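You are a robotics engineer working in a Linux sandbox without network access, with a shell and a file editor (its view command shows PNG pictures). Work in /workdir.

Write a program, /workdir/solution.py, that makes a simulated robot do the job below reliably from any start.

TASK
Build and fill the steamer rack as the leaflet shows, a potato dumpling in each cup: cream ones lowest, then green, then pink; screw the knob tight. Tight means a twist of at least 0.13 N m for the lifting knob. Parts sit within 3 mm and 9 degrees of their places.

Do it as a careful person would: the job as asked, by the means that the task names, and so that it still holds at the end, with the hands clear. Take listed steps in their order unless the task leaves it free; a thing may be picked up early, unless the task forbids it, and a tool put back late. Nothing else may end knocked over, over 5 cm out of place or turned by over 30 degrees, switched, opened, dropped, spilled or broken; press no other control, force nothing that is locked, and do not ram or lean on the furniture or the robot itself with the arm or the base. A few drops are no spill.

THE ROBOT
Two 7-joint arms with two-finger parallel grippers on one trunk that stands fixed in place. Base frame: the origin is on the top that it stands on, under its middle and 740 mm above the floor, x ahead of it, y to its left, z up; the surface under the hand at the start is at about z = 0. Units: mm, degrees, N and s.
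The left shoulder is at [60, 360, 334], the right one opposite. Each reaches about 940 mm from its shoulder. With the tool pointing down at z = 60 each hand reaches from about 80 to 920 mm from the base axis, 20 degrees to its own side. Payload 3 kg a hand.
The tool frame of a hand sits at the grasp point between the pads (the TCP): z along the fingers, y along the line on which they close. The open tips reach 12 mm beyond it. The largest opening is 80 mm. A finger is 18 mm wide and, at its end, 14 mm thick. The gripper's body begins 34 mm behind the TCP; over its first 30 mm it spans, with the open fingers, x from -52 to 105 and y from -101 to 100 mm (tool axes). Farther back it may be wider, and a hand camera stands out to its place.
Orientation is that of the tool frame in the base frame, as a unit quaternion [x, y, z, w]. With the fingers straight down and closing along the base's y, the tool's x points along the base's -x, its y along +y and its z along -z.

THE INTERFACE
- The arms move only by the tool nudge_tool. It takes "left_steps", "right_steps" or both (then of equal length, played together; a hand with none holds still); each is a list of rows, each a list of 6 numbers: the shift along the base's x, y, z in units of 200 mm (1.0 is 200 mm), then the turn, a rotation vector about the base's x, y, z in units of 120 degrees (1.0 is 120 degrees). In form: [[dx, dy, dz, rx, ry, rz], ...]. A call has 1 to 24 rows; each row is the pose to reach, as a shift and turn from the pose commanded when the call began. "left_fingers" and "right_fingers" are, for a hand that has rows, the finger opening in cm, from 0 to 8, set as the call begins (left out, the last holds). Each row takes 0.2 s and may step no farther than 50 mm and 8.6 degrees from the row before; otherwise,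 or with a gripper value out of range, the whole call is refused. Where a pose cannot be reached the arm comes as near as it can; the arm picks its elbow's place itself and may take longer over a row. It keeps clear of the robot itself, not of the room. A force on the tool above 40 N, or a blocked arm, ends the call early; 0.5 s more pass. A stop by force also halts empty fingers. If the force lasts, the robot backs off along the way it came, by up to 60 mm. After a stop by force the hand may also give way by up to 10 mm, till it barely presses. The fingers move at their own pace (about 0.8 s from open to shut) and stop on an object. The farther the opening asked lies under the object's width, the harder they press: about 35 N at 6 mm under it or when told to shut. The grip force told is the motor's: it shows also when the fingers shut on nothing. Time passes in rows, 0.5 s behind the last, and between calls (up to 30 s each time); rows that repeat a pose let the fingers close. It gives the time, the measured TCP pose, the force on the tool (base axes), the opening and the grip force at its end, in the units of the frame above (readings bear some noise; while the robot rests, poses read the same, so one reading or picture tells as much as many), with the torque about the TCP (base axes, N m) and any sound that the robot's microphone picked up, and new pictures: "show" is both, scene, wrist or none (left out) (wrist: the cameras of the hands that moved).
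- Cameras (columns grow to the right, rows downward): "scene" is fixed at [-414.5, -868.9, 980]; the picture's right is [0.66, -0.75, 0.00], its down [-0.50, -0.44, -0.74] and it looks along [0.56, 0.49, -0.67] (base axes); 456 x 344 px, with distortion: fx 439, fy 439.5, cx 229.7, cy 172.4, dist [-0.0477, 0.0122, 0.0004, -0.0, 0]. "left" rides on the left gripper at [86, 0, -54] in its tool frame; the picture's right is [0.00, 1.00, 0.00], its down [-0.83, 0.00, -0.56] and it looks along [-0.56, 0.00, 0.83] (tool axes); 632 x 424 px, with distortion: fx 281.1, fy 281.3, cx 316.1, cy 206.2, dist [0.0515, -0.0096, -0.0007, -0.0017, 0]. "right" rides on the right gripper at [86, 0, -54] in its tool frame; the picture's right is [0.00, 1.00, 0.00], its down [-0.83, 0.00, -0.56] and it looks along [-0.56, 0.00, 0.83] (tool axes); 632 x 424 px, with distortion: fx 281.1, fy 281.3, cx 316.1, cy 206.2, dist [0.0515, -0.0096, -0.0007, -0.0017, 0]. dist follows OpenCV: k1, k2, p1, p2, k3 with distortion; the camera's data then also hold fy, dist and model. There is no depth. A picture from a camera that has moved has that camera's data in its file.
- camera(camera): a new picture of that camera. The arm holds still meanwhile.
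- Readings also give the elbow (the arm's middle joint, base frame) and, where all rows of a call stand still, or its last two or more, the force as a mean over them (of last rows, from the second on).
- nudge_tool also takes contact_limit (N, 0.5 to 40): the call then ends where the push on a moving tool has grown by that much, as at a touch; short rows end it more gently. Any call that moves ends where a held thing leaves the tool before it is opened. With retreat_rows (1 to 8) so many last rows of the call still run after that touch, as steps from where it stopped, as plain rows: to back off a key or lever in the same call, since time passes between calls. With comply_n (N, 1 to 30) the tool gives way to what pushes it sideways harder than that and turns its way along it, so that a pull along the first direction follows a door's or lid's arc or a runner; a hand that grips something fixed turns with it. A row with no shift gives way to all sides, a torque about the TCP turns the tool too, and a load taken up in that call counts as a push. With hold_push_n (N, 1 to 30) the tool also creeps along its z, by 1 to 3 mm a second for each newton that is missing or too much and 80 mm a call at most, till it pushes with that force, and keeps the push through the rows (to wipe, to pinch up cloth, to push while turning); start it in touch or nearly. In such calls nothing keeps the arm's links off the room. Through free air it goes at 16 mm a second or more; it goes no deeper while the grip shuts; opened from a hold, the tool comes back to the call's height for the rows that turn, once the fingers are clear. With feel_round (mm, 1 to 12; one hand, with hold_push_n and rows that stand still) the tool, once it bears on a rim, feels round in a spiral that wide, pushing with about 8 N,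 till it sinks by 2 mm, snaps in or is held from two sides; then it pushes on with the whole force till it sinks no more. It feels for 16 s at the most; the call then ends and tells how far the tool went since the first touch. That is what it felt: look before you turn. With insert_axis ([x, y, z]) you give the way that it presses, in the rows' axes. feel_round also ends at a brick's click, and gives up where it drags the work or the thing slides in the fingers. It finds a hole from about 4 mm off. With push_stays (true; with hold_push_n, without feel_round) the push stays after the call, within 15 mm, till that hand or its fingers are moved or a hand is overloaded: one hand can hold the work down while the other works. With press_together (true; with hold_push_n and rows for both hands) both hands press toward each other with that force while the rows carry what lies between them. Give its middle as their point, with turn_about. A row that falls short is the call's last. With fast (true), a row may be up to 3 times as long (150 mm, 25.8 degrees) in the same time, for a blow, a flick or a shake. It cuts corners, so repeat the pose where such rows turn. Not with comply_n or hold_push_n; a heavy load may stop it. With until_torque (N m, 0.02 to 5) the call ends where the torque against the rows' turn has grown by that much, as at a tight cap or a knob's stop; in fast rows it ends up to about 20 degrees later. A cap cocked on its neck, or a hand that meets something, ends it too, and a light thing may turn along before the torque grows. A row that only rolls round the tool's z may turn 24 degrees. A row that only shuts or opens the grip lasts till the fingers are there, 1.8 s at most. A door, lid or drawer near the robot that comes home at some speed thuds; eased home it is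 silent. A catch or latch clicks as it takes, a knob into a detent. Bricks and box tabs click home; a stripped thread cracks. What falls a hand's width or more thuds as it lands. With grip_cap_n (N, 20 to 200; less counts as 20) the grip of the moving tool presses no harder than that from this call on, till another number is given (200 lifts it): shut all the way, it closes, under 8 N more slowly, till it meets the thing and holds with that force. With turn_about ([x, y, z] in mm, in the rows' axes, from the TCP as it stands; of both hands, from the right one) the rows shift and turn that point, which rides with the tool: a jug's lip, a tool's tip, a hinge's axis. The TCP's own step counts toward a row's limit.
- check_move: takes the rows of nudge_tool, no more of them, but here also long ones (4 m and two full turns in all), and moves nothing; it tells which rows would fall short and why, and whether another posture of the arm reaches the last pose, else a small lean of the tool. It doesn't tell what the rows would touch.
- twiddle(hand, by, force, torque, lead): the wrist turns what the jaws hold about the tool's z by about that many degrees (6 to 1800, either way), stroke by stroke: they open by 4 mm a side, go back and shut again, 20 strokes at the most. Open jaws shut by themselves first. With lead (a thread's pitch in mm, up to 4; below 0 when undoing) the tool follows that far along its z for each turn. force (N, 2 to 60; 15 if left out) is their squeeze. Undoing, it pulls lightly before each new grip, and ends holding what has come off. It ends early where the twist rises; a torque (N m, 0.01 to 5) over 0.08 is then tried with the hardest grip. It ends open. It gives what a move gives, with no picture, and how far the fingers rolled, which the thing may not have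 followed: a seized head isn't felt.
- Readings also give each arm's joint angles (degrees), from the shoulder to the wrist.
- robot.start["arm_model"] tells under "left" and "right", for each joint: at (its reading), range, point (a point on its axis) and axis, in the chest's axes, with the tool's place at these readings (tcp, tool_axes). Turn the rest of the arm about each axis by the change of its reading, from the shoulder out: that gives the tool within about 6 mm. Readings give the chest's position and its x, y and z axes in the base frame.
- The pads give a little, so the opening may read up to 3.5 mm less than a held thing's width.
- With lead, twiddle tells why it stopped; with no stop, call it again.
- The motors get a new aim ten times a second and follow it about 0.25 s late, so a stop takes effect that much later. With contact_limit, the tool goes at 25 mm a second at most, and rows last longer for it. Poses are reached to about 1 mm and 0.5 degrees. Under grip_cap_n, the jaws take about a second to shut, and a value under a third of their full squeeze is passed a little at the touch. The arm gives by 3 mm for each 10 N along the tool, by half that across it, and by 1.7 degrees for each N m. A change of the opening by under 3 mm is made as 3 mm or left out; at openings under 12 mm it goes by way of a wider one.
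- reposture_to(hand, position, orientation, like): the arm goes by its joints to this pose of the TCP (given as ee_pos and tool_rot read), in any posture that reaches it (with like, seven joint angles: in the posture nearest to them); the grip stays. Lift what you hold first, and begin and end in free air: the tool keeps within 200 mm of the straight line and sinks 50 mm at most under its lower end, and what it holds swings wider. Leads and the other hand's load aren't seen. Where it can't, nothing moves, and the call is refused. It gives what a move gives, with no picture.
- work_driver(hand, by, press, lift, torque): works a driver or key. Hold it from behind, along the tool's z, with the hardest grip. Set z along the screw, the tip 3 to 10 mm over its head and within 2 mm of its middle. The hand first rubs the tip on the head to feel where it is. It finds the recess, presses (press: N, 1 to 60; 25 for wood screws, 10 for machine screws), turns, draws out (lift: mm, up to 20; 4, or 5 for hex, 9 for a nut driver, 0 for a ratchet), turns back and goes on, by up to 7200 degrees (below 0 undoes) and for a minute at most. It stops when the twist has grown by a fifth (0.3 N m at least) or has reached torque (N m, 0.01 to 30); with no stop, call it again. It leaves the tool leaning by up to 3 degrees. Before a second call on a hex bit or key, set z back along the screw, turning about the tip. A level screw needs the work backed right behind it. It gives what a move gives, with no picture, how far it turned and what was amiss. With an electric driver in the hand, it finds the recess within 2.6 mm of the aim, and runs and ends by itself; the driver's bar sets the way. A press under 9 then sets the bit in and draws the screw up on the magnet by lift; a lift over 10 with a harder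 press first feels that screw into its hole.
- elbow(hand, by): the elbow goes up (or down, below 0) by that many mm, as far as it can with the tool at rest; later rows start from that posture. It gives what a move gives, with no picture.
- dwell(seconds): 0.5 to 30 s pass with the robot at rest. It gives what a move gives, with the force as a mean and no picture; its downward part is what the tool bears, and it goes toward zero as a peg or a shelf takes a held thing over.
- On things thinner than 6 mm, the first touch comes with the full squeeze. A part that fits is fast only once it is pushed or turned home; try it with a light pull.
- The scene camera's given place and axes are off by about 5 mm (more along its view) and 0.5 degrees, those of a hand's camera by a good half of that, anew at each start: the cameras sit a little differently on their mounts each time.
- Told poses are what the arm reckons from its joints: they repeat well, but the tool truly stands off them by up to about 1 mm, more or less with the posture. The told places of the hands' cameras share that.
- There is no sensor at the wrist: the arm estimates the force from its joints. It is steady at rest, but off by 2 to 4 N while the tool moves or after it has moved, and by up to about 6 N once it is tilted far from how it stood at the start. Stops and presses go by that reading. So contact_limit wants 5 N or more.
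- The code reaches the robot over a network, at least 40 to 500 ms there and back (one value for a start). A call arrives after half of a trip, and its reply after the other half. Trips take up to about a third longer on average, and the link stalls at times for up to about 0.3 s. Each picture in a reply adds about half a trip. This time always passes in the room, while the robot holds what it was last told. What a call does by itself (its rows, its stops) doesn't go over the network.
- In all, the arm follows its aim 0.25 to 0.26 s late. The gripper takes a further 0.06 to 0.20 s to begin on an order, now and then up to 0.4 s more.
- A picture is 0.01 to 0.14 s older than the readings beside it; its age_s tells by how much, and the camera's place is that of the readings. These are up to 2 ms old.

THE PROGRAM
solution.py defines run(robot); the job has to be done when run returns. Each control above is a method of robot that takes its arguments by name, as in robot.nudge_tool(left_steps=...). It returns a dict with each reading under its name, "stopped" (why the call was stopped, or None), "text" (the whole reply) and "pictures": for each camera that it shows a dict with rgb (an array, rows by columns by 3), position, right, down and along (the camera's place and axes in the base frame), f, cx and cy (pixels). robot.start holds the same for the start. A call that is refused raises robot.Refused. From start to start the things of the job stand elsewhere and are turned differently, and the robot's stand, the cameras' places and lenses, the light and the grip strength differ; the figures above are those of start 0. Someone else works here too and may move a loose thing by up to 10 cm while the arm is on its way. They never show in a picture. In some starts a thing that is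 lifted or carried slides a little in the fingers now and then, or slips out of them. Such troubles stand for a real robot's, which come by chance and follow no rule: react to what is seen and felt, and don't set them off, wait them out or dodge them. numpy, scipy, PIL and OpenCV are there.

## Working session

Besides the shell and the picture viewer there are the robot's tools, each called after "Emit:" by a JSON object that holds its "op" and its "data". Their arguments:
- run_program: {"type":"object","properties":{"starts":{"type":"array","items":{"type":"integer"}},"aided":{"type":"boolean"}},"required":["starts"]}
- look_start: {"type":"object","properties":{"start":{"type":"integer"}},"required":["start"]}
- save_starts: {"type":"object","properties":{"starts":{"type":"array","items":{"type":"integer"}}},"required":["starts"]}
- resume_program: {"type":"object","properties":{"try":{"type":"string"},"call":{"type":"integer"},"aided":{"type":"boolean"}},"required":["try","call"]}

Start 0 reads:
t: 0.0
left_ee_pos: [551.9, -18.4, 269.4]
left_tool_rot: [0.0, 1.0, 0.0, 0.0]
left_wrist_force: [0.0, 0.0, 0.0]
left_moment: [0.0, 0.0, 0.0]
left_width: 79.9
left_grasp_force: 0.1
left_joint angles: [33.6, 15.9, 4.3, 107.1, -1.4, 57.1, 38.5]
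left_elbow: [194.0, 263.0, 615.8]
right_ee_pos: [401.8, -553.5, 301.4]
right_tool_rot: [0.001, 1.0, 0.0, 0.0]
right_wrist_force: [0.0, 0.0, 0.0]
right_moment: [0.0, 0.0, 0.0]
right_width: 79.9
right_grasp_force: 0.0
right_joint angles: [-30.5, -25.2, 0.9, 149.2, 0.5, 56.0, -29.8]
right_elbow: [8.9, -328.9, 655.1]
chest position: [-0.2, 0.0, 334.0]
chest axes: [[1.0, 0.0, 0.0], [0.0, 1.0, 0.0], [0.0, 0.0, 1.0]]
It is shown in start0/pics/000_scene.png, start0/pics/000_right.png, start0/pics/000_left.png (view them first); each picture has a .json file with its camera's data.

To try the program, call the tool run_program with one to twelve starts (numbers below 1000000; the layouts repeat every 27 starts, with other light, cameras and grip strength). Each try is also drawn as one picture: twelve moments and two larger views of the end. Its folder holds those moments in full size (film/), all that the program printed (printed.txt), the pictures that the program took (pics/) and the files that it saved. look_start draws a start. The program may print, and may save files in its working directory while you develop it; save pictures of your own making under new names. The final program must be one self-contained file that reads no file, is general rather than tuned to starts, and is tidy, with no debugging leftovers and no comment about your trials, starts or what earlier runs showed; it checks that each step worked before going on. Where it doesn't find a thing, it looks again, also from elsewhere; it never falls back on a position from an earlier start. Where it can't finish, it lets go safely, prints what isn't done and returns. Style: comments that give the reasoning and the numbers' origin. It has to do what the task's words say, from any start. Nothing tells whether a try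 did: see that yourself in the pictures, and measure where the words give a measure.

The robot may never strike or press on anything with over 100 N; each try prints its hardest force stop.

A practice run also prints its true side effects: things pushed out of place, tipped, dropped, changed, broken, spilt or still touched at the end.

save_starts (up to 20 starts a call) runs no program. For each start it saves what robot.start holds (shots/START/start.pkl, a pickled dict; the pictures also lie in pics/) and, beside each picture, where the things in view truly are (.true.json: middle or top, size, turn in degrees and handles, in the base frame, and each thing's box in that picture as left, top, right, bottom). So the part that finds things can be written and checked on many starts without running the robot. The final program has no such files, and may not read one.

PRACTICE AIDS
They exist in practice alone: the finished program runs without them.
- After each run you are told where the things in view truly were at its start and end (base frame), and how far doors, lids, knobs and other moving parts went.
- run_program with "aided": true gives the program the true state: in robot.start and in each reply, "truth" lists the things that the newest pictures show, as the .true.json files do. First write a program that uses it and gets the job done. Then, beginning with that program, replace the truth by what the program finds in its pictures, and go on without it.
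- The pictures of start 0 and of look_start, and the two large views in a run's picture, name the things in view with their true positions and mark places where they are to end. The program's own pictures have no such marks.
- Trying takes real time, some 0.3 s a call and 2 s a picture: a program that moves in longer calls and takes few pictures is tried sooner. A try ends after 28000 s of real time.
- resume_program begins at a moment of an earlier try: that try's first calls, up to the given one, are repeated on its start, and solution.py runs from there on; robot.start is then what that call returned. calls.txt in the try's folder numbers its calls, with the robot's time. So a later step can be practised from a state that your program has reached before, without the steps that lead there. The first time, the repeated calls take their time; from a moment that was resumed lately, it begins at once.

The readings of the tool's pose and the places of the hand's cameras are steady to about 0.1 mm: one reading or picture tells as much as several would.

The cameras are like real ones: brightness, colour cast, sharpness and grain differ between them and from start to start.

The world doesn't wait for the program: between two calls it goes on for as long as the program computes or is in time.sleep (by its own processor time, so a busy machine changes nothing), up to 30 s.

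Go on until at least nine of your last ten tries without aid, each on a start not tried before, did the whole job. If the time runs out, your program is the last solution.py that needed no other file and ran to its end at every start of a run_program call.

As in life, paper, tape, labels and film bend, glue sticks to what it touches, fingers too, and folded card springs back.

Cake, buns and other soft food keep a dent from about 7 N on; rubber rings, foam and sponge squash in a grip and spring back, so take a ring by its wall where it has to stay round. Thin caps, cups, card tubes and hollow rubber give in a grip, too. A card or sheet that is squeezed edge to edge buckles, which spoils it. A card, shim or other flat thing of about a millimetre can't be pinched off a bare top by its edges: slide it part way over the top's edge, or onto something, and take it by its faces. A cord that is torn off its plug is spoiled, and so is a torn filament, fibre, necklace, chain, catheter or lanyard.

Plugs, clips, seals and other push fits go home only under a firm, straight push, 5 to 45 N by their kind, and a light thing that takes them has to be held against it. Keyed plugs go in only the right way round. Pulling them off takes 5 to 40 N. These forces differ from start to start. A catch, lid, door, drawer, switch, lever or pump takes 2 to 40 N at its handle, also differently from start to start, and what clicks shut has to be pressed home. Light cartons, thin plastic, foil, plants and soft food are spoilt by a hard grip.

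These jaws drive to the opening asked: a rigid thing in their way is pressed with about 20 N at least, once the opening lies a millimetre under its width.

```bash
cd /workdir; ls -laR . | head -50; cat start0/pics/*.json; nproc; free -g; python3 -c "import sys,cv2,scipy,numpy; print(sys.version, cv2.__version__, scipy.__version__, numpy.__version__)"
```

```text
.:
total 16
drwxr-xr-x  4 agent agent 4096 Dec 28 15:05 .
drwxr-xr-x 22 root  root  4096 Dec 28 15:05 ..
drwxr-xr-x  2 agent agent 4096 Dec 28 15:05 pics
drwxr-xr-x  3 agent agent 4096 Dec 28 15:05 start0

./pics:
total 8
drwxr-xr-x 2 agent agent 4096 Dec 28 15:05 .
drwxr-xr-x 4 agent agent 4096 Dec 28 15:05 ..

./start0:
total 12
drwxr-xr-x 3 agent agent 4096 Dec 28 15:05 .
drwxr-xr-x 4 agent agent 4096 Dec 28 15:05 ..
drwxr-xr-x 2 agent agent 4096 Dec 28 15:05 pics

./start0/pics:
total 944
drwxr-xr-x 2 agent agent   4096 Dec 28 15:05 .
drwxr-xr-x 3 agent agent   4096 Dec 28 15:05 ..
-rw-r--r-- 1 agent agent    271 Jan  1  1970 000_left.json
-rw-r--r-- 1 agent agent 382712 Jan  1  1970 000_left.png
-rw-r--r-- 1 agent agent    272 Jan  1  1970 000_right.json
-rw-r--r-- 1 agent agent 328755 Jan  1  1970 000_right.png
-rw-r--r-- 1 agent agent    270 Jan  1  1970 000_scene.json
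-rw-r--r-- 1 agent agent 228582 Jan  1  1970 000_scene.png
{"position": [465.6, -18.0, 322.3], "right": [-0.001, 1.0, 0.0003], "down": [0.8281, 0.0007, 0.5608], "along": [0.5608, 0.0008, -0.8281], "f": 281.1, "cx": 316.1, "cy": 206.2, "fy": 281.3, "dist": [0.0515, -0.0096, -0.0007, -0.0017, 0], "model": "radial", "age_s": 0.035}{"position": [316.3, -552.8, 356.1], "right": [0.0008, 1.0, 0.0003], "down": [0.828, -0.0009, 0.5609], "along": [0.5609, -0.0003, -0.828], "f": 281.1, "cx": 316.1, "cy": 206.2, "fy": 281.3, "dist": [0.0515, -0.0096, -0.0007, -0.0017, 0], "model": "radial", "age_s": 0.022}{"position": [-414.5, -868.9, 980.0], "right": [0.661, -0.7504, 0.0], "down": [-0.5006, -0.441, -0.7449], "along": [0.559, 0.4924, -0.6671], "f": 439.0, "cx": 229.7, "cy": 172.4, "fy": 439.5, "dist": [-0.0477, 0.0122, 0.0004, -0.0, 0], "model": "radial", "age_s": 0.031}2
               total        used        free      shared  buff/cache   available
Mem:               3           0           3           0           0           3
Swap:              0           0           0
3.13.15 (main, Aug  5 2026, 12:25:43) [GCC 15.3.0] 4.12.0 1.16.1 2.3.5
```

View /workdir/start0/pics/000_scene.png

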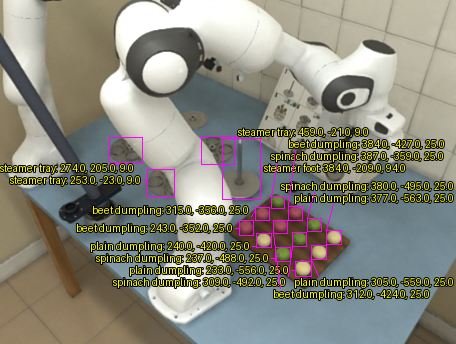

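View /workdir/start0/pics/000_left.png

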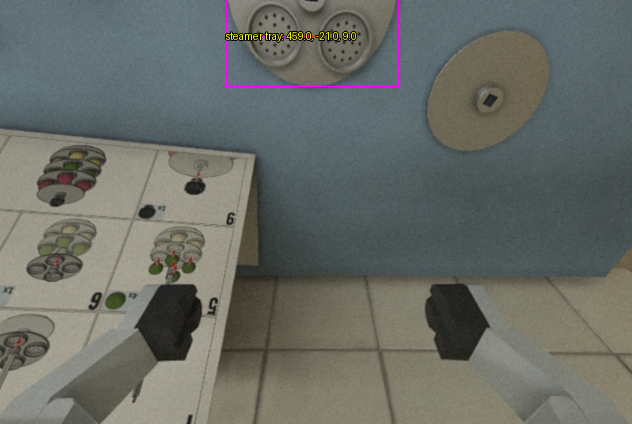

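View /workdir/start0/pics/000_right.png

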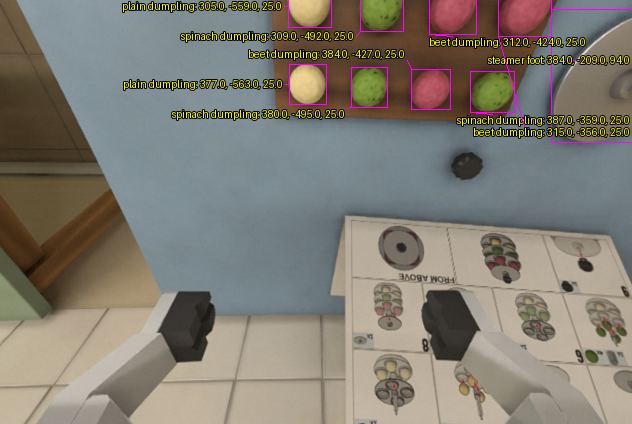

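Emit:
{"op": "save_starts", "data": {"starts": [0,1,2,3,4,5,6,7,8,9,10,11,12,13,14,15,16,17,18,19]}}

```text
shots/0: start.pkl, pics/000_scene.true.json, pics/000_right.true.json, pics/000_left.true.json
shots/1: start.pkl, pics/000_scene.true.json, pics/000_right.true.json, pics/000_left.true.json
shots/2: start.pkl, pics/000_scene.true.json, pics/000_right.true.json, pics/000_left.true.json
shots/3: start.pkl, pics/000_scene.true.json, pics/000_right.true.json, pics/000_left.true.json
shots/4: start.pkl, pics/000_scene.true.json, pics/000_right.true.json, pics/000_left.true.json
shots/5: start.pkl, pics/000_scene.true.json, pics/000_right.true.json, pics/000_left.true.json
shots/6: start.pkl, pics/000_scene.true.json, pics/000_right.true.json, pics/000_left.true.json
shots/7: start.pkl, pics/000_scene.true.json, pics/000_right.true.json, pics/000_left.true.json
shots/8: start.pkl, pics/000_scene.true.json, pics/000_right.true.json, pics/000_left.true.json
shots/9: start.pkl, pics/000_scene.true.json, pics/000_right.true.json, pics/000_left.true.json
shots/10: start.pkl, pics/000_scene.true.json, pics/000_right.true.json, pics/000_left.true.json
shots/11: start.pkl, pics/000_scene.true.json, pics/000_right.true.json, pics/000_left.true.json
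shots/12: start.pkl, pics/000_scene.true.json, pics/000_right.true.json, pics/000_left.true.json
shots/13: start.pkl, pics/000_scene.true.json, pics/000_right.true.json, pics/000_left.true.json
shots/14: start.pkl, pics/000_scene.true.json, pics/000_right.true.json, pics/000_left.true.json
shots/15: start.pkl, pics/000_scene.true.json, pics/000_right.true.json, pics/000_left.true.json
shots/16: start.pkl, pics/000_scene.true.json, pics/000_right.true.json, pics/000_left.true.json
shots/17: start.pkl, pics/000_scene.true.json, pics/000_right.true.json, pics/000_left.true.json
shots/18: start.pkl, pics/000_scene.true.json, pics/000_right.true.json, pics/000_left.true.json
shots/19: start.pkl, pics/000_scene.true.json, pics/000_right.true.json, pics/000_left.true.json
```

```bash
cd /workdir; ls -laR . | head -60
```

```text
.:
total 20
drwxr-xr-x  5 agent agent 4096 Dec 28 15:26 .
drwxr-xr-x 22 root  root  4096 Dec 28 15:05 ..
drwxr-xr-x  2 agent agent 4096 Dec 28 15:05 pics
drwxr-xr-x 22 agent agent 4096 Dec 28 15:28 shots
drwxr-xr-x  3 agent agent 4096 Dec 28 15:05 start0

./pics:
total 8
drwxr-xr-x 2 agent agent 4096 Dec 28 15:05 .
drwxr-xr-x 5 agent agent 4096 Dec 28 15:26 ..

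./shots:
total 88
drwxr-xr-x 22 agent agent 4096 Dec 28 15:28 .
drwxr-xr-x  5 agent agent 4096 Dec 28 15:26 ..
drwxr-xr-x  3 agent agent 4096 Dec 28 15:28 0
drwxr-xr-x  3 agent agent 4096 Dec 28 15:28 1
drwxr-xr-x  3 agent agent 4096 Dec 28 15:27 10
drwxr-xr-x  3 agent agent 4096 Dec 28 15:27 11
drwxr-xr-x  3 agent agent 4096 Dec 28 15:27 12
drwxr-xr-x  3 agent agent 4096 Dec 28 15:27 13
drwxr-xr-x  3 agent agent 4096 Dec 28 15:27 14
drwxr-xr-x  3 agent agent 4096 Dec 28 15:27 15
drwxr-xr-x  3 agent agent 4096 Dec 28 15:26 16
drwxr-xr-x  3 agent agent 4096 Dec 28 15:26 17
drwxr-xr-x  3 agent agent 4096 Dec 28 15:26 18
drwxr-xr-x  3 agent agent 4096 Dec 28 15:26 19
drwxr-xr-x  3 agent agent 4096 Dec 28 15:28 2
drwxr-xr-x  3 agent agent 4096 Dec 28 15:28 3
drwxr-xr-x  3 agent agent 4096 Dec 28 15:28 4
drwxr-xr-x  3 agent agent 4096 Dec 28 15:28 5
drwxr-xr-x  3 agent agent 4096 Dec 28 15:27 6
drwxr-xr-x  3 agent agent 4096 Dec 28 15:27 7
drwxr-xr-x  3 agent agent 4096 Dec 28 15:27 8
drwxr-xr-x  3 agent agent 4096 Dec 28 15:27 9

./shots/0:
total 2048
drwxr-xr-x  3 agent agent    4096 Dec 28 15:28 .
drwxr-xr-x 22 agent agent    4096 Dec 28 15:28 ..
drwxr-xr-x  2 agent agent    4096 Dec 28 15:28 pics
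-rw-r--r--  1 agent agent 2083327 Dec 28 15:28 start.pkl

./shots/0/pics:
total 964
drwxr-xr-x 2 agent agent   4096 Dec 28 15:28 .
drwxr-xr-x 3 agent agent   4096 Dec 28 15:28 ..
-rw-r--r-- 1 agent agent    271 Jan  1  1970 000_left.json
-rw-r--r-- 1 agent agent 411357 Jan  1  1970 000_left.png
-rw-r--r-- 1 agent agent   2323 Jan  1  1970 000_left.true.json
-rw-r--r-- 1 agent agent    272 Jan  1  1970 000_right.json
-rw-r--r-- 1 agent agent 324574 Jan  1  1970 000_right.png
-rw-r--r-- 1 agent agent   2546 Jan  1  1970 000_right.true.json
-rw-r--r-- 1 agent agent    270 Jan  1  1970 000_scene.json
-rw-r--r-- 1 agent agent 209639 Jan  1  1970 000_scene.png
-rw-r--r-- 1 agent agent   2759 Jan  1  1970 000_scene.true.json

./shots/1:
```

```bash
cd /workdir; for c in scene left right; do echo $c; cat shots/0/pics/000_$c.true.json; echo; done; python3 -c "
import pickle
d=pickle.load(open('shots/0/start.pkl','rb'))
for k,v in d.items():
    if k=='pictures':
        for c,p in v.items(): print(c,{a:(b.shape if hasattr(b,'shape') else b) for a,b in p.items()})
    else: print(k,v)
"
```

```text
scene
{"time_s": 0.0, "things": [{"name": "steamer foot", "centre": [384.0, -209.0, 94.0], "size": [136.0, 136.0, 189.0], "yaw": -96.0, "tilt": 0, "foot_top_z": [0.0, 189.0], "box": [222, 138, 260, 199]}, {"name": "plain dumpling", "centre": [233.0, -556.0, 25.0], "size": [40.0, 38.0, 29.0], "yaw": -93.0, "tilt": 0, "foot_top_z": [10.0, 39.0], "box": [295, 261, 311, 276]}, {"name": "plain dumpling", "centre": [377.0, -563.0, 25.0], "size": [40.0, 38.0, 29.0], "yaw": -93.0, "tilt": 0, "foot_top_z": [10.0, 39.0], "box": [326, 230, 341, 244]}, {"name": "plain dumpling", "centre": [305.0, -559.0, 25.0], "size": [40.0, 38.0, 29.0], "yaw": -93.0, "tilt": 0, "foot_top_z": [10.0, 39.0], "box":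 [311, 245, 326, 259]}, {"name": "plain dumpling", "centre": [240.0, -420.0, 25.0], "size": [40.0, 38.0, 29.0], "yaw": -93.0, "tilt": 0, "foot_top_z": [10.0, 39.0], "box": [256, 233, 271, 247]}, {"name": "steamer tray", "centre": [253.0, -23.0, 9.0], "size": [152.0, 152.0, 18.0], "yaw": -80.0, "tilt": 0, "foot_top_z": [0.0, 18.0], "box": [147, 169, 174, 196]}, {"name": "spinach dumpling", "centre": [380.0, -495.0, 25.0], "size": [40.0, 38.0, 29.0], "yaw": -93.0, "tilt": 0, "foot_top_z": [10.0, 39.0], "box": [307, 218, 321, 231]}, {"name": "spinach dumpling", "centre": [387.0, -359.0, 25.0], "size": [40.0, 38.0, 29.0], "yaw": -93.0, "tilt": 0, "foot_top_z": [10.0, 39.0], "box": [271, 196, 284, 208]}, {"name": "spinach dumpling", "centre": [237.0, -488.0, 25.0], "size": [40.0, 38.0, 29.0], "yaw": -93.0, "tilt": 0, "foot_top_z": [10.0, 39.0], "box": [275, 247, 290, 261]}, {"name": "spinach dumpling", "centre": [309.0, -492.0, 25.0], "size": [40.0, 38.0, 29.0], "yaw": -93.0, "tilt": 0, "foot_top_z": [10.0, 39.0], "box": [292, 232, 306, 246]}, {"name": "steamer tray", "centre": [459.0, -21.0, 9.0], "size": [152.0, 152.0, 18.0], "yaw": -95.0, "tilt": 0, "foot_top_z": [0.0, 18.0], "box": [201, 136, 234, 164]}, {"name": "beet dumpling", "centre": [312.0, -424.0, 25.0], "size": [40.0, 38.0, 29.0], "yaw": -93.0, "tilt": 0, "foot_top_z": [10.0, 39.0], "box": [273, 220, 287, 233]}, {"name": "beet dumpling", "centre": [384.0, -427.0, 25.0], "size": [40.0, 38.0, 29.0], "yaw": -93.0, "tilt": 0, "foot_top_z": [10.0, 39.0], "box": [288, 206, 302, 220]}, {"name": "beet dumpling", "centre": [243.0, -352.0, 25.0], "size": [40.0, 38.0, 29.0], "yaw": -93.0, "tilt": 0, "foot_top_z": [10.0, 39.0], "box": [239, 220, 253, 235]}, {"name": "beet dumpling", "centre": [315.0, -356.0, 25.0], "size": [40.0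, 38.0, 29.0], "yaw": -93.0, "tilt": 0, "foot_top_z": [10.0, 39.0], "box": [255, 207, 269, 220]}, {"name": "steamer tray", "centre": [274.0, 205.0, 9.0], "size": [152.0, 152.0, 18.0], "yaw": -76.0, "tilt": 0, "foot_top_z": [0.0, 18.0], "box": [109, 137, 142, 162]}]}
left
{"time_s": 0.0, "things": [{"name": "steamer foot", "centre": [384.0, -209.0, 94.0], "size": [136.0, 136.0, 189.0], "yaw": -96.0, "tilt": 0, "foot_top_z": [0.0, 189.0]}, {"name": "plain dumpling", "centre": [233.0, -556.0, 25.0], "size": [40.0, 38.0, 29.0], "yaw": -93.0, "tilt": 0, "foot_top_z": [10.0, 39.0]}, {"name": "plain dumpling", "centre": [377.0, -563.0, 25.0], "size": [40.0, 38.0, 29.0], "yaw": -93.0, "tilt": 0, "foot_top_z": [10.0, 39.0]}, {"name": "plain dumpling", "centre": [305.0, -559.0, 25.0], "size": [40.0, 38.0, 29.0], "yaw": -93.0, "tilt": 0, "foot_top_z": [10.0, 39.0]}, {"name": "plain dumpling", "centre": [240.0, -420.0, 25.0], "size": [40.0, 38.0, 29.0], "yaw": -93.0, "tilt": 0, "foot_top_z": [10.0, 39.0]}, {"name": "steamer tray", "centre": [253.0, -23.0, 9.0], "size": [152.0, 152.0, 18.0], "yaw": -80.0, "tilt": 0, "foot_top_z": [0.0, 18.0]}, {"name": "spinach dumpling", "centre": [380.0, -495.0, 25.0], "size": [40.0, 38.0, 29.0], "yaw": -93.0, "tilt": 0, "foot_top_z": [10.0, 39.0]}, {"name": "spinach dumpling", "centre": [387.0, -359.0, 25.0], "size": [40.0, 38.0, 29.0], "yaw": -93.0, "tilt": 0, "foot_top_z": [10.0, 39.0]}, {"name": "spinach dumpling", "centre": [237.0, -488.0, 25.0], "size": [40.0, 38.0, 29.0], "yaw": -93.0, "tilt": 0, "foot_top_z": [10.0, 39.0]}, {"name": "spinach dumpling", "centre": [309.0, -492.0, 25.0], "size": [40.0, 38.0, 29.0], "yaw": -93.0, "tilt": 0, "foot_top_z": [10.0, 39.0]}, {"name": "steamer tray", "centre": [459.0, -21.0, 9.0], "size": [152.0, 152.0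, 18.0], "yaw": -95.0, "tilt": 0, "foot_top_z": [0.0, 18.0], "box": [226, -14, 398, 86]}, {"name": "beet dumpling", "centre": [312.0, -424.0, 25.0], "size": [40.0, 38.0, 29.0], "yaw": -93.0, "tilt": 0, "foot_top_z": [10.0, 39.0]}, {"name": "beet dumpling", "centre": [384.0, -427.0, 25.0], "size": [40.0, 38.0, 29.0], "yaw": -93.0, "tilt": 0, "foot_top_z": [10.0, 39.0]}, {"name": "beet dumpling", "centre": [243.0, -352.0, 25.0], "size": [40.0, 38.0, 29.0], "yaw": -93.0, "tilt": 0, "foot_top_z": [10.0, 39.0]}, {"name": "beet dumpling", "centre": [315.0, -356.0, 25.0], "size": [40.0, 38.0, 29.0], "yaw": -93.0, "tilt": 0, "foot_top_z": [10.0, 39.0]}, {"name": "steamer tray", "centre": [274.0, 205.0, 9.0], "size": [152.0, 152.0, 18.0], "yaw": -76.0, "tilt": 0, "foot_top_z": [0.0, 18.0]}]}
right
{"time_s": 0.0, "things": [{"name": "steamer foot", "centre": [384.0, -209.0, 94.0], "size": [136.0, 136.0, 189.0], "yaw": -96.0, "tilt": 0, "foot_top_z": [0.0, 189.0], "box": [551, 9, 653, 142]}, {"name": "plain dumpling", "centre": [233.0, -556.0, 25.0], "size": [40.0, 38.0, 29.0], "yaw": -93.0, "tilt": 0, "foot_top_z": [10.0, 39.0]}, {"name": "plain dumpling", "centre": [377.0, -563.0, 25.0], "size": [40.0, 38.0, 29.0], "yaw": -93.0, "tilt": 0, "foot_top_z": [10.0, 39.0], "box": [289, 64, 326, 104]}, {"name": "plain dumpling", "centre": [305.0, -559.0, 25.0], "size": [40.0, 38.0, 29.0], "yaw": -93.0, "tilt": 0, "foot_top_z": [10.0, 39.0], "box": [288, -13, 331, 27]}, {"name": "plain dumpling", "centre": [240.0, -420.0, 25.0], "size": [40.0, 38.0, 29.0], "yaw": -93.0, "tilt": 0, "foot_top_z": [10.0, 39.0]}, {"name": "steamer tray", "centre": [253.0, -23.0, 9.0], "size": [152.0, 152.0, 18.0], "yaw": -80.0, "tilt": 0, "foot_top_z": [0.0, 18.0]}, {"name": "spinach dumpling", "centre": [380.0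, -495.0, 25.0], "size": [40.0, 38.0, 29.0], "yaw": -93.0, "tilt": 0, "foot_top_z": [10.0, 39.0], "box": [351, 67, 387, 107]}, {"name": "spinach dumpling", "centre": [387.0, -359.0, 25.0], "size": [40.0, 38.0, 29.0], "yaw": -93.0, "tilt": 0, "foot_top_z": [10.0, 39.0], "box": [470, 71, 514, 112]}, {"name": "spinach dumpling", "centre": [237.0, -488.0, 25.0], "size": [40.0, 38.0, 29.0], "yaw": -93.0, "tilt": 0, "foot_top_z": [10.0, 39.0]}, {"name": "spinach dumpling", "centre": [309.0, -492.0, 25.0], "size": [40.0, 38.0, 29.0], "yaw": -93.0, "tilt": 0, "foot_top_z": [10.0, 39.0], "box": [360, -14, 403, 31]}, {"name": "steamer tray", "centre": [459.0, -21.0, 9.0], "size": [152.0, 152.0, 18.0], "yaw": -95.0, "tilt": 0, "foot_top_z": [0.0, 18.0]}, {"name": "beet dumpling", "centre": [312.0, -424.0, 25.0], "size": [40.0, 38.0, 29.0], "yaw": -93.0, "tilt": 0, "foot_top_z": [10.0, 39.0], "box": [429, -15, 476, 34]}, {"name": "beet dumpling", "centre": [384.0, -427.0, 25.0], "size": [40.0, 38.0, 29.0], "yaw": -93.0, "tilt": 0, "foot_top_z": [10.0, 39.0], "box": [411, 69, 450, 109]}, {"name": "beet dumpling", "centre": [243.0, -352.0, 25.0], "size": [40.0, 38.0, 29.0], "yaw": -93.0, "tilt": 0, "foot_top_z": [10.0, 39.0]}, {"name": "beet dumpling", "centre": [315.0, -356.0, 25.0], "size": [40.0, 38.0, 29.0], "yaw": -93.0, "tilt": 0, "foot_top_z": [10.0, 39.0], "box": [498, -17, 551, 36]}, {"name": "steamer tray", "centre": [274.0, 205.0, 9.0], "size": [152.0, 152.0, 18.0], "yaw": -76.0, "tilt": 0, "foot_top_z": [0.0, 18.0]}]}
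stopped None
text t: 0.0
left_ee_pos: [551.9, -18.4, 269.4]
left_tool_rot: [0.0, 1.0, 0.0, 0.0]
left_wrist_force: [0.0, 0.0, 0.0]
left_moment: [0.0, 0.0, 0.0]
left_width: 79.9
left_grasp_force: 0.1
left_joint angles: [33.6, 15.9, 4.3, 107.1, -1.4, 57.1, 38.5]
left_elbow: [194.0, 263.0, 615.8]
right_ee_pos: [401.8, -553.5, 301.4]
right_tool_rot: [0.001, 1.0, 0.0, 0.0]
right_wrist_force: [0.0, 0.0, 0.0]
right_moment: [0.0, 0.0, 0.0]
right_width: 79.9
right_grasp_force: 0.0
right_joint angles: [-30.5, -25.2, 0.9, 149.2, 0.5, 56.0, -29.8]
right_elbow: [8.9, -328.9, 655.1]
chest position: [-0.2, 0.0, 334.0]
chest axes: [[1.0, 0.0, 0.0], [0.0, 1.0, 0.0], [0.0, 0.0, 1.0]]
t 0.0
left_ee_pos [551.9, -18.4, 269.4]
left_tool_rot [0.0, 1.0, 0.0, 0.0]
left_wrist_force [0.0, 0.0, 0.0]
left_moment [0.0, 0.0, 0.0]
left_width 79.9
left_grasp_force 0.1
left_joint angles [33.6, 15.9, 4.3, 107.1, -1.4, 57.1, 38.5]
left_elbow [194.0, 263.0, 615.8]
right_ee_pos [401.8, -553.5, 301.4]
right_tool_rot [0.001, 1.0, 0.0, 0.0]
right_wrist_force [0.0, 0.0, 0.0]
right_moment [0.0, 0.0, 0.0]
right_width 79.9
right_grasp_force 0.0
right_joint angles [-30.5, -25.2, 0.9, 149.2, 0.5, 56.0, -29.8]
right_elbow [8.9, -328.9, 655.1]
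chest position [-0.2, 0.0, 334.0]
chest axes [[1.0, 0.0, 0.0], [0.0, 1.0, 0.0], [0.0, 0.0, 1.0]]
scene {'position': (3,), 'right': (3,), 'down': (3,), 'along': (3,), 'f': 439.0, 'cx': 229.7, 'cy': 172.4, 'fy': 439.5, 'dist': (5,), 'model': 'radial', 'age_s': 0.031, 'rgb': (344, 456, 3)}
right {'position': (3,), 'right': (3,), 'down': (3,), 'along': (3,), 'f': 281.1, 'cx': 316.1, 'cy': 206.2, 'fy': 281.3, 'dist': (5,), 'model': 'radial', 'age_s': 0.022, 'rgb': (424, 632, 3)}
left {'position': (3,), 'right': (3,), 'down': (3,), 'along': (3,), 'f': 281.1, 'cx': 316.1, 'cy': 206.2, 'fy': 281.3, 'dist': (5,), 'model': 'radial', 'age_s': 0.035, 'rgb': (424, 632, 3)}
arm_model {'left': {'at': [33.6, 15.86, 4.29, 107.07, -1.41, 57.13, 38.5], 'range': [[-164.0, 164.0], [-99.0, 99.0], [-164.0, 164.0], [6.0, 174.0], [-164.0, 164.0], [-33.0, 179.0], [-209.0, 119.0]], 'point': [[60.0, 360.0, 0.0], [60.0, 360.0, 0.0], [131.9, 312.2, 304.0], [194.4, 263.3, 281.5], [483.2, 36.3, 142.3], [483.2, 36.3, 142.3], [552.0, -18.4, 35.3]], 'axis': [[0.0, 0.0, -1.0], [0.5534, 0.8329, 0.0], [-0.2276, 0.1512, -0.9619], [0.6118, 0.7908, -0.0204], [-0.6574, 0.5226, 0.5429], [0.6224, 0.7827, 0.0001], [0.0, -0.0002, 1.0]], 'slides': [False, False, False, False, False, False, False], 'tcp': [552.0, -18.4, -64.7], 'tool_axes': [[-1.0, -0.0002, 0.0], [-0.0002, 1.0, 0.0002], [0.0, 0.0002, -1.0]]}, 'right': {'at': [-30.45, -25.17, 0.88, 149.19, 0.48, 55.97, -29.84], 'range': [[-164.0, 164.0], [-99.0, 99.0], [-164.0, 164.0], [6.0, 174.0], [-164.0, 164.0], [-33.0, 179.0], [-209.0, 119.0]], 'point': [[60.0, -360.0, 0.0], [60.0, -360.0, 0.0], [-55.8, -291.9, 286.0], [9.2, -328.6, 321.1], [325.4, -509.8, 174.6], [325.4, -509.8, 174.6], [401.7, -553.7, 67.6]], 'axis': [[0.0, 0.0, 1.0], [0.5068, 0.8621, 0.0], [-0.3666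, 0.2155, 0.9051], [0.4948, 0.869, -0.0065], [0.7184, -0.4132, -0.5596], [0.4989, 0.8667, 0.0005], [0.0003, 0.0004, -1.0]], 'slides': [False, False, False, False, False, False, False], 'tcp': [401.7, -553.6, -32.4], 'tool_axes': [[-1.0, 0.0015, -0.0003], [0.0015, 1.0, 0.0004], [0.0003, 0.0004, -1.0]]}}
```

Emit:
{"op": "save_starts", "data": {"starts": [20,21,22,23,24,25,26]}}

```text
shots/20: start.pkl, pics/000_scene.true.json, pics/000_right.true.json, pics/000_left.true.json
shots/21: start.pkl, pics/000_scene.true.json, pics/000_right.true.json, pics/000_left.true.json
shots/22: start.pkl, pics/000_scene.true.json, pics/000_right.true.json, pics/000_left.true.json
shots/23: start.pkl, pics/000_scene.true.json, pics/000_right.true.json, pics/000_left.true.json
shots/24: start.pkl, pics/000_scene.true.json, pics/000_right.true.json, pics/000_left.true.json
shots/25: start.pkl, pics/000_scene.true.json, pics/000_right.true.json, pics/000_left.true.json
shots/26: start.pkl, pics/000_scene.true.json, pics/000_right.true.json, pics/000_left.true.json
```

```bash
cd /workdir; mkdir -p v; python3 -c "
import pickle,json,numpy as np,cv2
ims=[]
for s in range(27):
    d=pickle.load(open(f'shots/{s}/start.pkl','rb'))
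    im=d['pictures']['scene']['rgb'].copy()
    print(s,im.shape,d['pictures']['left']['rgb'].shape,d['pictures']['left']['f'],d['pictures']['scene']['position'],d['left_ee_pos'],d['right_ee_pos'],d['chest position'])
    T=json.load(open(f'shots/{s}/pics/000_scene.true.json'))['things']
    print('   ',[(t['name'][8:],t['centre'],t['size'],t['yaw']) for t in T if 'dumpl' not in t['name']])
    D=np.array([t['centre'] for t in T if 'dumpl' in t['name']])
    print('   ',len(D),D.min(0),D.max(0),set((tuple(t['size']),t['yaw']) for t in T if 'dumpl' in t['name']))
    im=cv2.resize(im,(456,344));cv2.putText(im,str(s),(5,20),0,0.7,(255,255,0),2)
    ims.append(im)
for k in range(3):
    g=np.vstack([np.hstack(ims[9*k+3*r:9*k+3*r+3]) for r in range(3)])
    cv2.imwrite(f'v/scenes{k}.png',g[...,::-1])
"
```

```text
0 (344, 456, 3) (424, 632, 3) 281.1 [-414.5 -868.9  980. ] [551.9, -18.4, 269.4] [401.8, -553.5, 301.4] [-0.2, 0.0, 334.0]
    [('foot', [384.0, -209.0, 94.0], [136.0, 136.0, 189.0], -96.0), ('tray', [253.0, -23.0, 9.0], [152.0, 152.0, 18.0], -80.0), ('tray', [459.0, -21.0, 9.0], [152.0, 152.0, 18.0], -95.0), ('tray', [274.0, 205.0, 9.0], [152.0, 152.0, 18.0], -76.0)]
    12 [ 233. -563.   25.] [ 387. -352.   25.] {((40.0, 38.0, 29.0), -93.0)}
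1 (344, 456, 3) (424, 632, 3) 281.1 [  77.8 -961.1  688.4] [554.7, -85.8, 337.1] [371.7, -408.1, 339.6] [-0.0, -0.1, 334.1]
    [('foot', [320.0, -204.0, 94.0], [136.0, 136.0, 189.0], -89.0), ('tray', [265.0, -30.0, 9.0], [152.0, 152.0, 18.0], -88.0), ('ube', [206.0, -159.0, 14.0], [23.0, 22.0, 28.0], -71.0), ('tray', [458.0, -23.0, 9.0], [152.0, 152.0, 18.0], -98.0), ('ube', [193.0, -208.0, 14.0], [23.0, 22.0, 28.0], -89.0)]
    11 [ 198. -621.   25.] [ 379. -392.   25.] {((40.0, 38.0, 29.0), -79.0)}
2 (344, 456, 3) (424, 632, 3) 281.1 [  137.2 -1260.3   860.9] [588.7, -108.5, 275.0] [421.6, -467.3, 358.9] [0.1, 0.1, 334.0]
    [('foot', [348.0, -232.0, 94.0], [136.0, 136.0, 189.0], -95.0), ('tray', [244.0, -24.0, 9.0], [152.0, 152.0, 18.0], -81.0), ('ube', [181.0, -142.0, 14.0], [23.0, 22.0, 28.0], -81.0), ('tray', [449.0, -19.0, 9.0], [152.0, 152.0, 18.0], -103.0), ('ube', [225.0, -168.0, 14.0], [23.0, 22.0, 28.0], -110.0)]
    11 [ 220. -610.   25.] [ 368. -402.   25.] {((40.0, 38.0, 29.0), -89.0)}
3 (344, 456, 3) (424, 632, 3) 281.1 [-98.6 231.3 937.8] [535.4, -27.9, 354.9] [291.1, -441.4, 344.5] [-0.0, -0.1, 333.9]
    [('foot', [379.0, -217.0, 94.0], [136.0, 136.0, 189.0], -109.0), ('tray', [269.0, -16.0, 9.0], [152.0, 152.0, 18.0], -88.0), ('ube', [175.0, -142.0, 14.0], [23.0, 22.0, 28.0], -94.0), ('tray', [463.0, -27.0, 9.0], [152.0, 152.0, 18.0], -95.0), ('ube', [245.0, -140.0, 14.0], [23.0, 22.0, 28.0], -121.0)]
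    11 [ 193. -604.   25.] [ 392. -366.   25.] {((40.0, 38.0, 29.0), -72.0)}
4 (344, 456, 3) (424, 632, 3) 281.1 [ 164.  -932.1  710. ] [556.5, -66.0, 313.1] [464.9, -494.0, 348.5] [-0.1, -0.1, 334.0]
    [('foot', [338.0, -216.0, 94.0], [136.0, 136.0, 189.0], -77.0), ('tray', [275.0, -20.0, 9.0], [152.0, 152.0, 18.0], -82.0), ('ube', [180.0, -158.0, 14.0], [23.0, 22.0, 28.0], -94.0), ('tray', [465.0, -17.0, 9.0], [152.0, 152.0, 18.0], -100.0), ('ube', [223.0, -157.0, 14.0], [23.0, 22.0, 28.0], -100.0)]
    11 [ 210. -599.   25.] [ 400. -366.   25.] {((40.0, 38.0, 29.0), -76.0)}
5 (344, 456, 3) (424, 632, 3) 281.1 [-212.1  435.2  710.3] [549.4, -10.1, 269.1] [344.5, -530.9, 314.3] [-0.3, -0.0, 333.9]
    [('foot', [328.0, -199.0, 94.0], [136.0, 136.0, 189.0], -88.0), ('tray', [257.0, -28.0, 9.0], [152.0, 152.0, 18.0], -86.0), ('ube', [198.0, -143.0, 14.0], [23.0, 22.0, 28.0], -112.0), ('tray', [460.0, -10.0, 9.0], [152.0, 152.0, 18.0], -104.0), ('ube', [177.0, -195.0, 14.0], [23.0, 22.0, 28.0], -92.0)]
    11 [ 230. -589.   25.] [ 382. -380.   25.] {((40.0, 38.0, 29.0), -92.0)}
6 (344, 456, 3) (424, 632, 3) 281.1 [  54.5 -188.5 1200.3] [587.1, -106.1, 274.5] [68.8, -779.8, 351.1] [-0.0, 0.1, 334.1]
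    [('foot', [337.0, -196.0, 94.0], [136.0, 136.0, 189.0], -83.0), ('tray', [257.0, -20.0, 9.0], [152.0, 152.0, 18.0], -88.0), ('ube', [186.0, -154.0, 14.0], [23.0, 22.0, 28.0], -105.0), ('tray', [460.0, -10.0, 9.0], [152.0, 152.0, 18.0], -104.0), ('ube', [206.0, -215.0, 14.0], [23.0, 22.0, 28.0], -94.0)]
    11 [ 206. -618.   25.] [ 409. -378.   25.] {((40.0, 38.0, 29.0), -71.0)}
7 (344, 456, 3) (424, 632, 3) 281.1 [-181.6  499.7  667.5] [551.8, -94.3, 249.4] [382.3, -575.2, 281.0] [0.0, -0.1, 334.0]
    [('foot', [393.0, -225.0, 94.0], [136.0, 136.0, 189.0], -108.0), ('tray', [267.0, -36.0, 9.0], [152.0, 152.0, 18.0], -89.0), ('ube', [273.0, -258.0, 14.0], [23.0, 22.0, 28.0], -66.0), ('tray', [455.0, -20.0, 9.0], [152.0, 152.0, 18.0], -103.0), ('ube', [221.0, -159.0, 14.0], [23.0, 22.0, 28.0], -110.0)]
    11 [ 223. -617.   25.] [ 404. -389.   25.] {((40.0, 38.0, 29.0), -101.0)}
8 (344, 456, 3) (424, 632, 3) 281.1 [  85.7    5.7 1092.4] [557.3, -54.0, 298.4] [377.3, -450.2, 284.2] [0.1, -0.0, 334.1]
    [('foot', [343.0, -200.0, 94.0], [136.0, 136.0, 189.0], -98.0), ('tray', [275.0, -20.0, 9.0], [152.0, 152.0, 18.0], -82.0), ('ube', [191.0, -141.0, 14.0], [23.0, 22.0, 28.0], -116.0), ('tray', [460.0, -10.0, 9.0], [152.0, 152.0, 18.0], -104.0), ('ube', [192.0, -207.0, 14.0], [23.0, 22.0, 28.0], -99.0)]
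    11 [ 202. -602.   25.] [ 407. -362.   25.] {((40.0, 38.0, 29.0), -110.0)}
9 (344, 456, 3) (424, 632, 3) 281.1 [-266.6  413.6  691.3] [593.3, -101.5, 317.7] [403.2, -528.0, 301.1] [0.0, -0.0, 333.9]
    [('foot', [333.0, -230.0, 94.0], [136.0, 136.0, 189.0], -89.0), ('tray', [253.0, -17.0, 9.0], [152.0, 152.0, 18.0], -93.0), ('ube', [232.0, -129.0, 14.0], [23.0, 22.0, 28.0], -82.0), ('tray', [474.0, -19.0, 9.0], [152.0, 152.0, 18.0], -103.0), ('ube', [183.0, -179.0, 14.0], [23.0, 22.0, 28.0], -102.0)]
    11 [ 231. -621.   25.] [ 385. -407.   25.] {((40.0, 38.0, 29.0), -94.0)}
10 (344, 456, 3) (424, 632, 3) 281.1 [ 130.6 -155.3 1106.9] [484.6, -22.5, 345.7] [372.2, -538.1, 258.0] [-0.1, 0.1, 334.1]
    [('foot', [396.0, -215.0, 94.0], [136.0, 136.0, 189.0], -102.0), ('tray', [261.0, -19.0, 9.0], [152.0, 152.0, 18.0], -95.0), ('ube', [181.0, -221.0, 14.0], [23.0, 22.0, 28.0], -92.0), ('tray', [474.0, -21.0, 9.0], [152.0, 152.0, 18.0], -106.0), ('ube', [238.0, -151.0, 14.0], [23.0, 22.0, 28.0], -76.0)]
    11 [ 205. -609.   25.] [ 406. -370.   25.] {((40.0, 38.0, 29.0), -72.0)}
11 (344, 456, 3) (424, 632, 3) 281.1 [-175.4  480.6  696.7] [578.2, -40.5, 349.1] [411.8, -486.2, 313.6] [0.1, 0.1, 333.9]
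    [('foot', [333.0, -199.0, 94.0], [136.0, 136.0, 189.0], -94.0), ('tray', [257.0, -21.0, 9.0], [152.0, 152.0, 18.0], -87.0), ('ube', [188.0, -156.0, 14.0], [23.0, 22.0, 28.0], -94.0), ('tray', [454.0, -18.0, 9.0], [152.0, 152.0, 18.0], -94.0), ('ube', [228.0, -169.0, 14.0], [23.0, 22.0, 28.0], -97.0)]
    11 [ 239. -617.   25.] [ 385. -411.   25.] {((40.0, 38.0, 29.0), -89.0)}
12 (344, 456, 3) (424, 632, 3) 281.1 [ -563.8 -1217.1  1222.2] [524.5, -104.1, 327.1] [427.0, -492.0, 307.6] [0.1, 0.0, 333.9]
    [('foot', [378.0, -217.0, 94.0], [136.0, 136.0, 189.0], -78.0), ('tray', [276.0, -30.0, 9.0], [152.0, 152.0, 18.0], -84.0), ('tray', [491.0, -21.0, 9.0], [152.0, 152.0, 18.0], -102.0), ('tray', [230.0, 182.0, 9.0], [152.0, 152.0, 18.0], -75.0)]
    12 [ 207. -615.   25.] [ 370. -398.   25.] {((40.0, 38.0, 29.0), -85.0)}
13 (344, 456, 3) (424, 632, 3) 281.1 [-61.7 292.1 923.9] [556.0, -63.7, 341.8] [451.7, -524.1, 358.9] [0.0, -0.0, 334.0]
    [('foot', [345.0, -219.0, 94.0], [136.0, 136.0, 189.0], -113.0), ('tray', [248.0, -20.0, 9.0], [152.0, 152.0, 18.0], -82.0), ('ube', [167.0, -185.0, 14.0], [23.0, 22.0, 28.0], -59.0), ('tray', [436.0, -8.0, 9.0], [152.0, 152.0, 18.0], -94.0), ('ube', [213.0, -154.0, 14.0], [23.0, 22.0, 28.0], -95.0)]
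    11 [ 244. -600.   25.] [ 399. -389.   25.] {((40.0, 38.0, 29.0), -87.0)}
14 (344, 456, 3) (424, 632, 3) 281.1 [-125.   236.6  919.7] [533.5, -84.0, 261.8] [383.5, -496.8, 332.3] [-0.0, -0.1, 334.1]
    [('foot', [350.0, -215.0, 94.0], [136.0, 136.0, 189.0], -62.0), ('tray', [263.0, -23.0, 9.0], [152.0, 152.0, 18.0], -93.0), ('ube', [164.0, -220.0, 14.0], [23.0, 22.0, 28.0], -118.0), ('tray', [476.0, -12.0, 9.0], [152.0, 152.0, 18.0], -95.0), ('ube', [200.0, -137.0, 14.0], [23.0, 22.0, 28.0], -111.0), ('tray', [252.0, 172.0, 9.0], [152.0, 152.0, 18.0], -73.0), ('ube', [215.0, -227.0, 14.0], [23.0, 22.0, 28.0], -101.0)]
    9 [ 180. -595.   25.] [ 388. -379.   25.] {((40.0, 38.0, 29.0), -69.0)}
15 (344, 456, 3) (424, 632, 3) 281.1 [ -360.1 -1043.8   843.6] [484.6, -18.7, 286.1] [372.5, -558.8, 310.9] [0.0, 0.2, 334.2]
    [('foot', [377.0, -229.0, 94.0], [136.0, 136.0, 189.0], -108.0), ('tray', [460.0, -10.0, 9.0], [152.0, 152.0, 18.0], -104.0), ('ube', [258.0, -197.0, 14.0], [23.0, 22.0, 28.0], -89.0), ('tray', [277.0, 195.0, 9.0], [152.0, 152.0, 18.0], -70.0)]
    12 [ 246. -588.   25.] [ 394. -380.   25.] {((40.0, 38.0, 29.0), -89.0)}
16 (344, 456, 3) (424, 632, 3) 281.1 [  60.8 -913.8  715.1] [594.8, -85.5, 326.8] [409.9, -524.7, 358.8] [-0.0, 0.0, 334.1]
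    [('foot', [321.0, -235.0, 94.0], [136.0, 136.0, 189.0], -88.0), ('tray', [226.0, -25.0, 9.0], [152.0, 152.0, 18.0], -97.0), ('ube', [223.0, -147.0, 14.0], [23.0, 22.0, 28.0], -94.0), ('tray', [464.0, -65.0, 9.0], [152.0, 152.0, 18.0], -92.0), ('ube', [216.0, -195.0, 14.0], [23.0, 22.0, 28.0], -75.0)]
    11 [ 210. -601.   25.] [ 390. -374.   25.] {((40.0, 38.0, 29.0), -101.0)}
17 (344, 456, 3) (424, 632, 3) 281.1 [-146.9  394.9  784.8] [643.3, -39.8, 296.4] [369.7, -518.0, 298.5] [0.1, -0.0, 334.0]
    [('foot', [329.0, -236.0, 94.0], [136.0, 136.0, 189.0], -97.0), ('tray', [263.0, -35.0, 9.0], [152.0, 152.0, 18.0], -91.0), ('ube', [173.0, -172.0, 14.0], [23.0, 22.0, 28.0], -96.0), ('tray', [454.0, -26.0, 9.0], [152.0, 152.0, 18.0], -111.0), ('ube', [216.0, -202.0, 14.0], [23.0, 22.0, 28.0], -90.0)]
    11 [ 217. -597.   25.] [ 382. -378.   25.] {((40.0, 38.0, 29.0), -84.0)}
18 (344, 456, 3) (424, 632, 3) 281.1 [ -35.1 -907.9  624.9] [557.7, -42.8, 317.1] [358.6, -518.2, 340.9] [0.1, -0.0, 333.9]
    [('foot', [370.0, -237.0, 94.0], [136.0, 136.0, 189.0], -87.0), ('tray', [275.0, -20.0, 9.0], [152.0, 152.0, 18.0], -82.0), ('ube', [163.0, -180.0, 14.0], [23.0, 22.0, 28.0], -99.0), ('tray', [458.0, -10.0, 9.0], [152.0, 152.0, 18.0], -98.0), ('ube', [245.0, -195.0, 14.0], [23.0, 22.0, 28.0], -79.0)]
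    11 [ 230. -583.   25.] [ 374. -378.   25.] {((40.0, 38.0, 29.0), -90.0)}
19 (344, 456, 3) (424, 632, 3) 281.1 [ -600.3 -1230.9  1172.8] [642.5, -57.1, 261.9] [406.8, -433.0, 261.4] [-0.1, 0.2, 334.1]
    [('foot', [373.0, -229.0, 94.0], [136.0, 136.0, 189.0], -84.0), ('tray', [246.0, -15.0, 9.0], [152.0, 152.0, 18.0], -88.0), ('tray', [458.0, -12.0, 9.0], [152.0, 152.0, 18.0], -102.0), ('tray', [230.0, 182.0, 9.0], [152.0, 152.0, 18.0], -64.0)]
    12 [ 180. -615.   25.] [ 385. -374.   25.] {((40.0, 38.0, 29.0), -70.0)}
20 (344, 456, 3) (424, 632, 3) 281.1 [-163.6  373.9  763.1] [619.7, -31.0, 257.5] [360.2, -439.2, 279.7] [-0.1, -0.1, 333.8]
    [('foot', [385.0, -217.0, 94.0], [136.0, 136.0, 189.0], -103.0), ('tray', [246.0, -22.0, 9.0], [152.0, 152.0, 18.0], -93.0), ('ube', [247.0, -149.0, 14.0], [23.0, 22.0, 28.0], -72.0), ('tray', [473.0, -7.0, 9.0], [152.0, 152.0, 18.0], -92.0), ('ube', [217.0, -200.0, 14.0], [23.0, 22.0, 28.0], -98.0)]
    11 [ 229. -590.   25.] [ 384. -378.   25.] {((40.0, 38.0, 29.0), -93.0)}
21 (344, 456, 3) (424, 632, 3) 281.1 [   8.6 -951.   643.2] [552.4, -41.3, 350.3] [438.7, -508.9, 335.4] [-0.1, 0.1, 334.0]
    [('foot', [361.0, -192.0, 94.0], [136.0, 136.0, 189.0], -88.0), ('tray', [275.0, -20.0, 9.0], [152.0, 152.0, 18.0], -82.0), ('ube', [199.0, -149.0, 14.0], [23.0, 22.0, 28.0], -76.0), ('tray', [460.0, -10.0, 9.0], [152.0, 152.0, 18.0], -104.0), ('ube', [249.0, -145.0, 14.0], [23.0, 22.0, 28.0], -106.0)]
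    11 [ 217. -616.   25.] [ 361. -412.   25.] {((40.0, 38.0, 29.0), -90.0)}
22 (344, 456, 3) (424, 632, 3) 281.1 [-302.5 -987.5  976.9] [611.0, -27.7, 336.0] [403.0, -537.4, 272.2] [0.1, -0.1, 334.1]
    [('foot', [375.0, -206.0, 94.0], [136.0, 136.0, 189.0], -93.0), ('tray', [228.0, -17.0, 9.0], [152.0, 152.0, 18.0], -85.0), ('tray', [453.0, -23.0, 9.0], [152.0, 152.0, 18.0], -100.0), ('ube', [249.0, -215.0, 14.0], [23.0, 22.0, 28.0], -82.0)]
    12 [ 224. -610.   25.] [ 398. -386.   25.] {((40.0, 38.0, 29.0), -99.0)}
23 (344, 456, 3) (424, 632, 3) 281.1 [ -23.2 -808.1  791.1] [585.3, -39.6, 331.9] [410.7, -428.8, 357.5] [0.0, 0.0, 334.0]
    [('foot', [387.0, -215.0, 94.0], [136.0, 136.0, 189.0], -114.0), ('tray', [237.0, -25.0, 9.0], [152.0, 152.0, 18.0], -97.0), ('ube', [174.0, -229.0, 14.0], [23.0, 22.0, 28.0], -88.0), ('tray', [424.0, -18.0, 9.0], [152.0, 152.0, 18.0], -90.0), ('ube', [246.0, -191.0, 14.0], [23.0, 22.0, 28.0], -81.0)]
    11 [ 233. -606.   25.] [ 409. -381.   25.] {((40.0, 38.0, 29.0), -80.0)}
24 (344, 456, 3) (424, 632, 3) 281.1 [   9.5 -896.4  676.4] [479.9, -73.0, 359.3] [457.7, -494.0, 358.8] [0.1, 0.1, 334.1]
    [('foot', [357.0, -237.0, 94.0], [136.0, 136.0, 189.0], -95.0), ('tray', [258.0, -27.0, 9.0], [152.0, 152.0, 18.0], -97.0), ('ube', [200.0, -157.0, 14.0], [23.0, 22.0, 28.0], -84.0), ('tray', [472.0, -6.0, 9.0], [152.0, 152.0, 18.0], -88.0), ('ube', [192.0, -218.0, 14.0], [23.0, 22.0, 28.0], -93.0)]
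    11 [ 259. -571.   25.] [ 405. -365.   25.] {((40.0, 38.0, 29.0), -89.0)}
25 (344, 456, 3) (424, 632, 3) 281.1 [ -48.9 -867.4  732.8] [572.0, -24.4, 249.9] [429.9, -530.1, 334.3] [-0.2, -0.1, 334.0]
    [('foot', [384.0, -230.0, 94.0], [136.0, 136.0, 189.0], -88.0), ('tray', [256.0, -25.0, 9.0], [152.0, 152.0, 18.0], -86.0), ('ube', [225.0, -137.0, 14.0], [23.0, 22.0, 28.0], -86.0), ('tray', [447.0, -34.0, 9.0], [152.0, 152.0, 18.0], -101.0), ('ube', [265.0, -189.0, 14.0], [23.0, 22.0, 28.0], -67.0)]
    11 [ 219. -614.   25.] [ 374. -403.   25.] {((40.0, 38.0, 29.0), -93.0)}
26 (344, 456, 3) (424, 632, 3) 281.1 [  16.6 -854.4  743.7] [557.4, -46.8, 354.2] [407.3, -504.8, 358.1] [0.0, -0.0, 334.0]
    [('foot', [329.0, -200.0, 94.0], [136.0, 136.0, 189.0], -90.0), ('tray', [275.0, -20.0, 9.0], [152.0, 152.0, 18.0], -82.0), ('ube', [197.0, -139.0, 14.0], [23.0, 22.0, 28.0], -77.0), ('tray', [460.0, -10.0, 9.0], [152.0, 152.0, 18.0], -104.0), ('ube', [230.0, -189.0, 14.0], [23.0, 22.0, 28.0], -83.0)]
    11 [ 202. -580.   25.] [ 408. -339.   25.] {((40.0, 38.0, 29.0), -70.0)}
```

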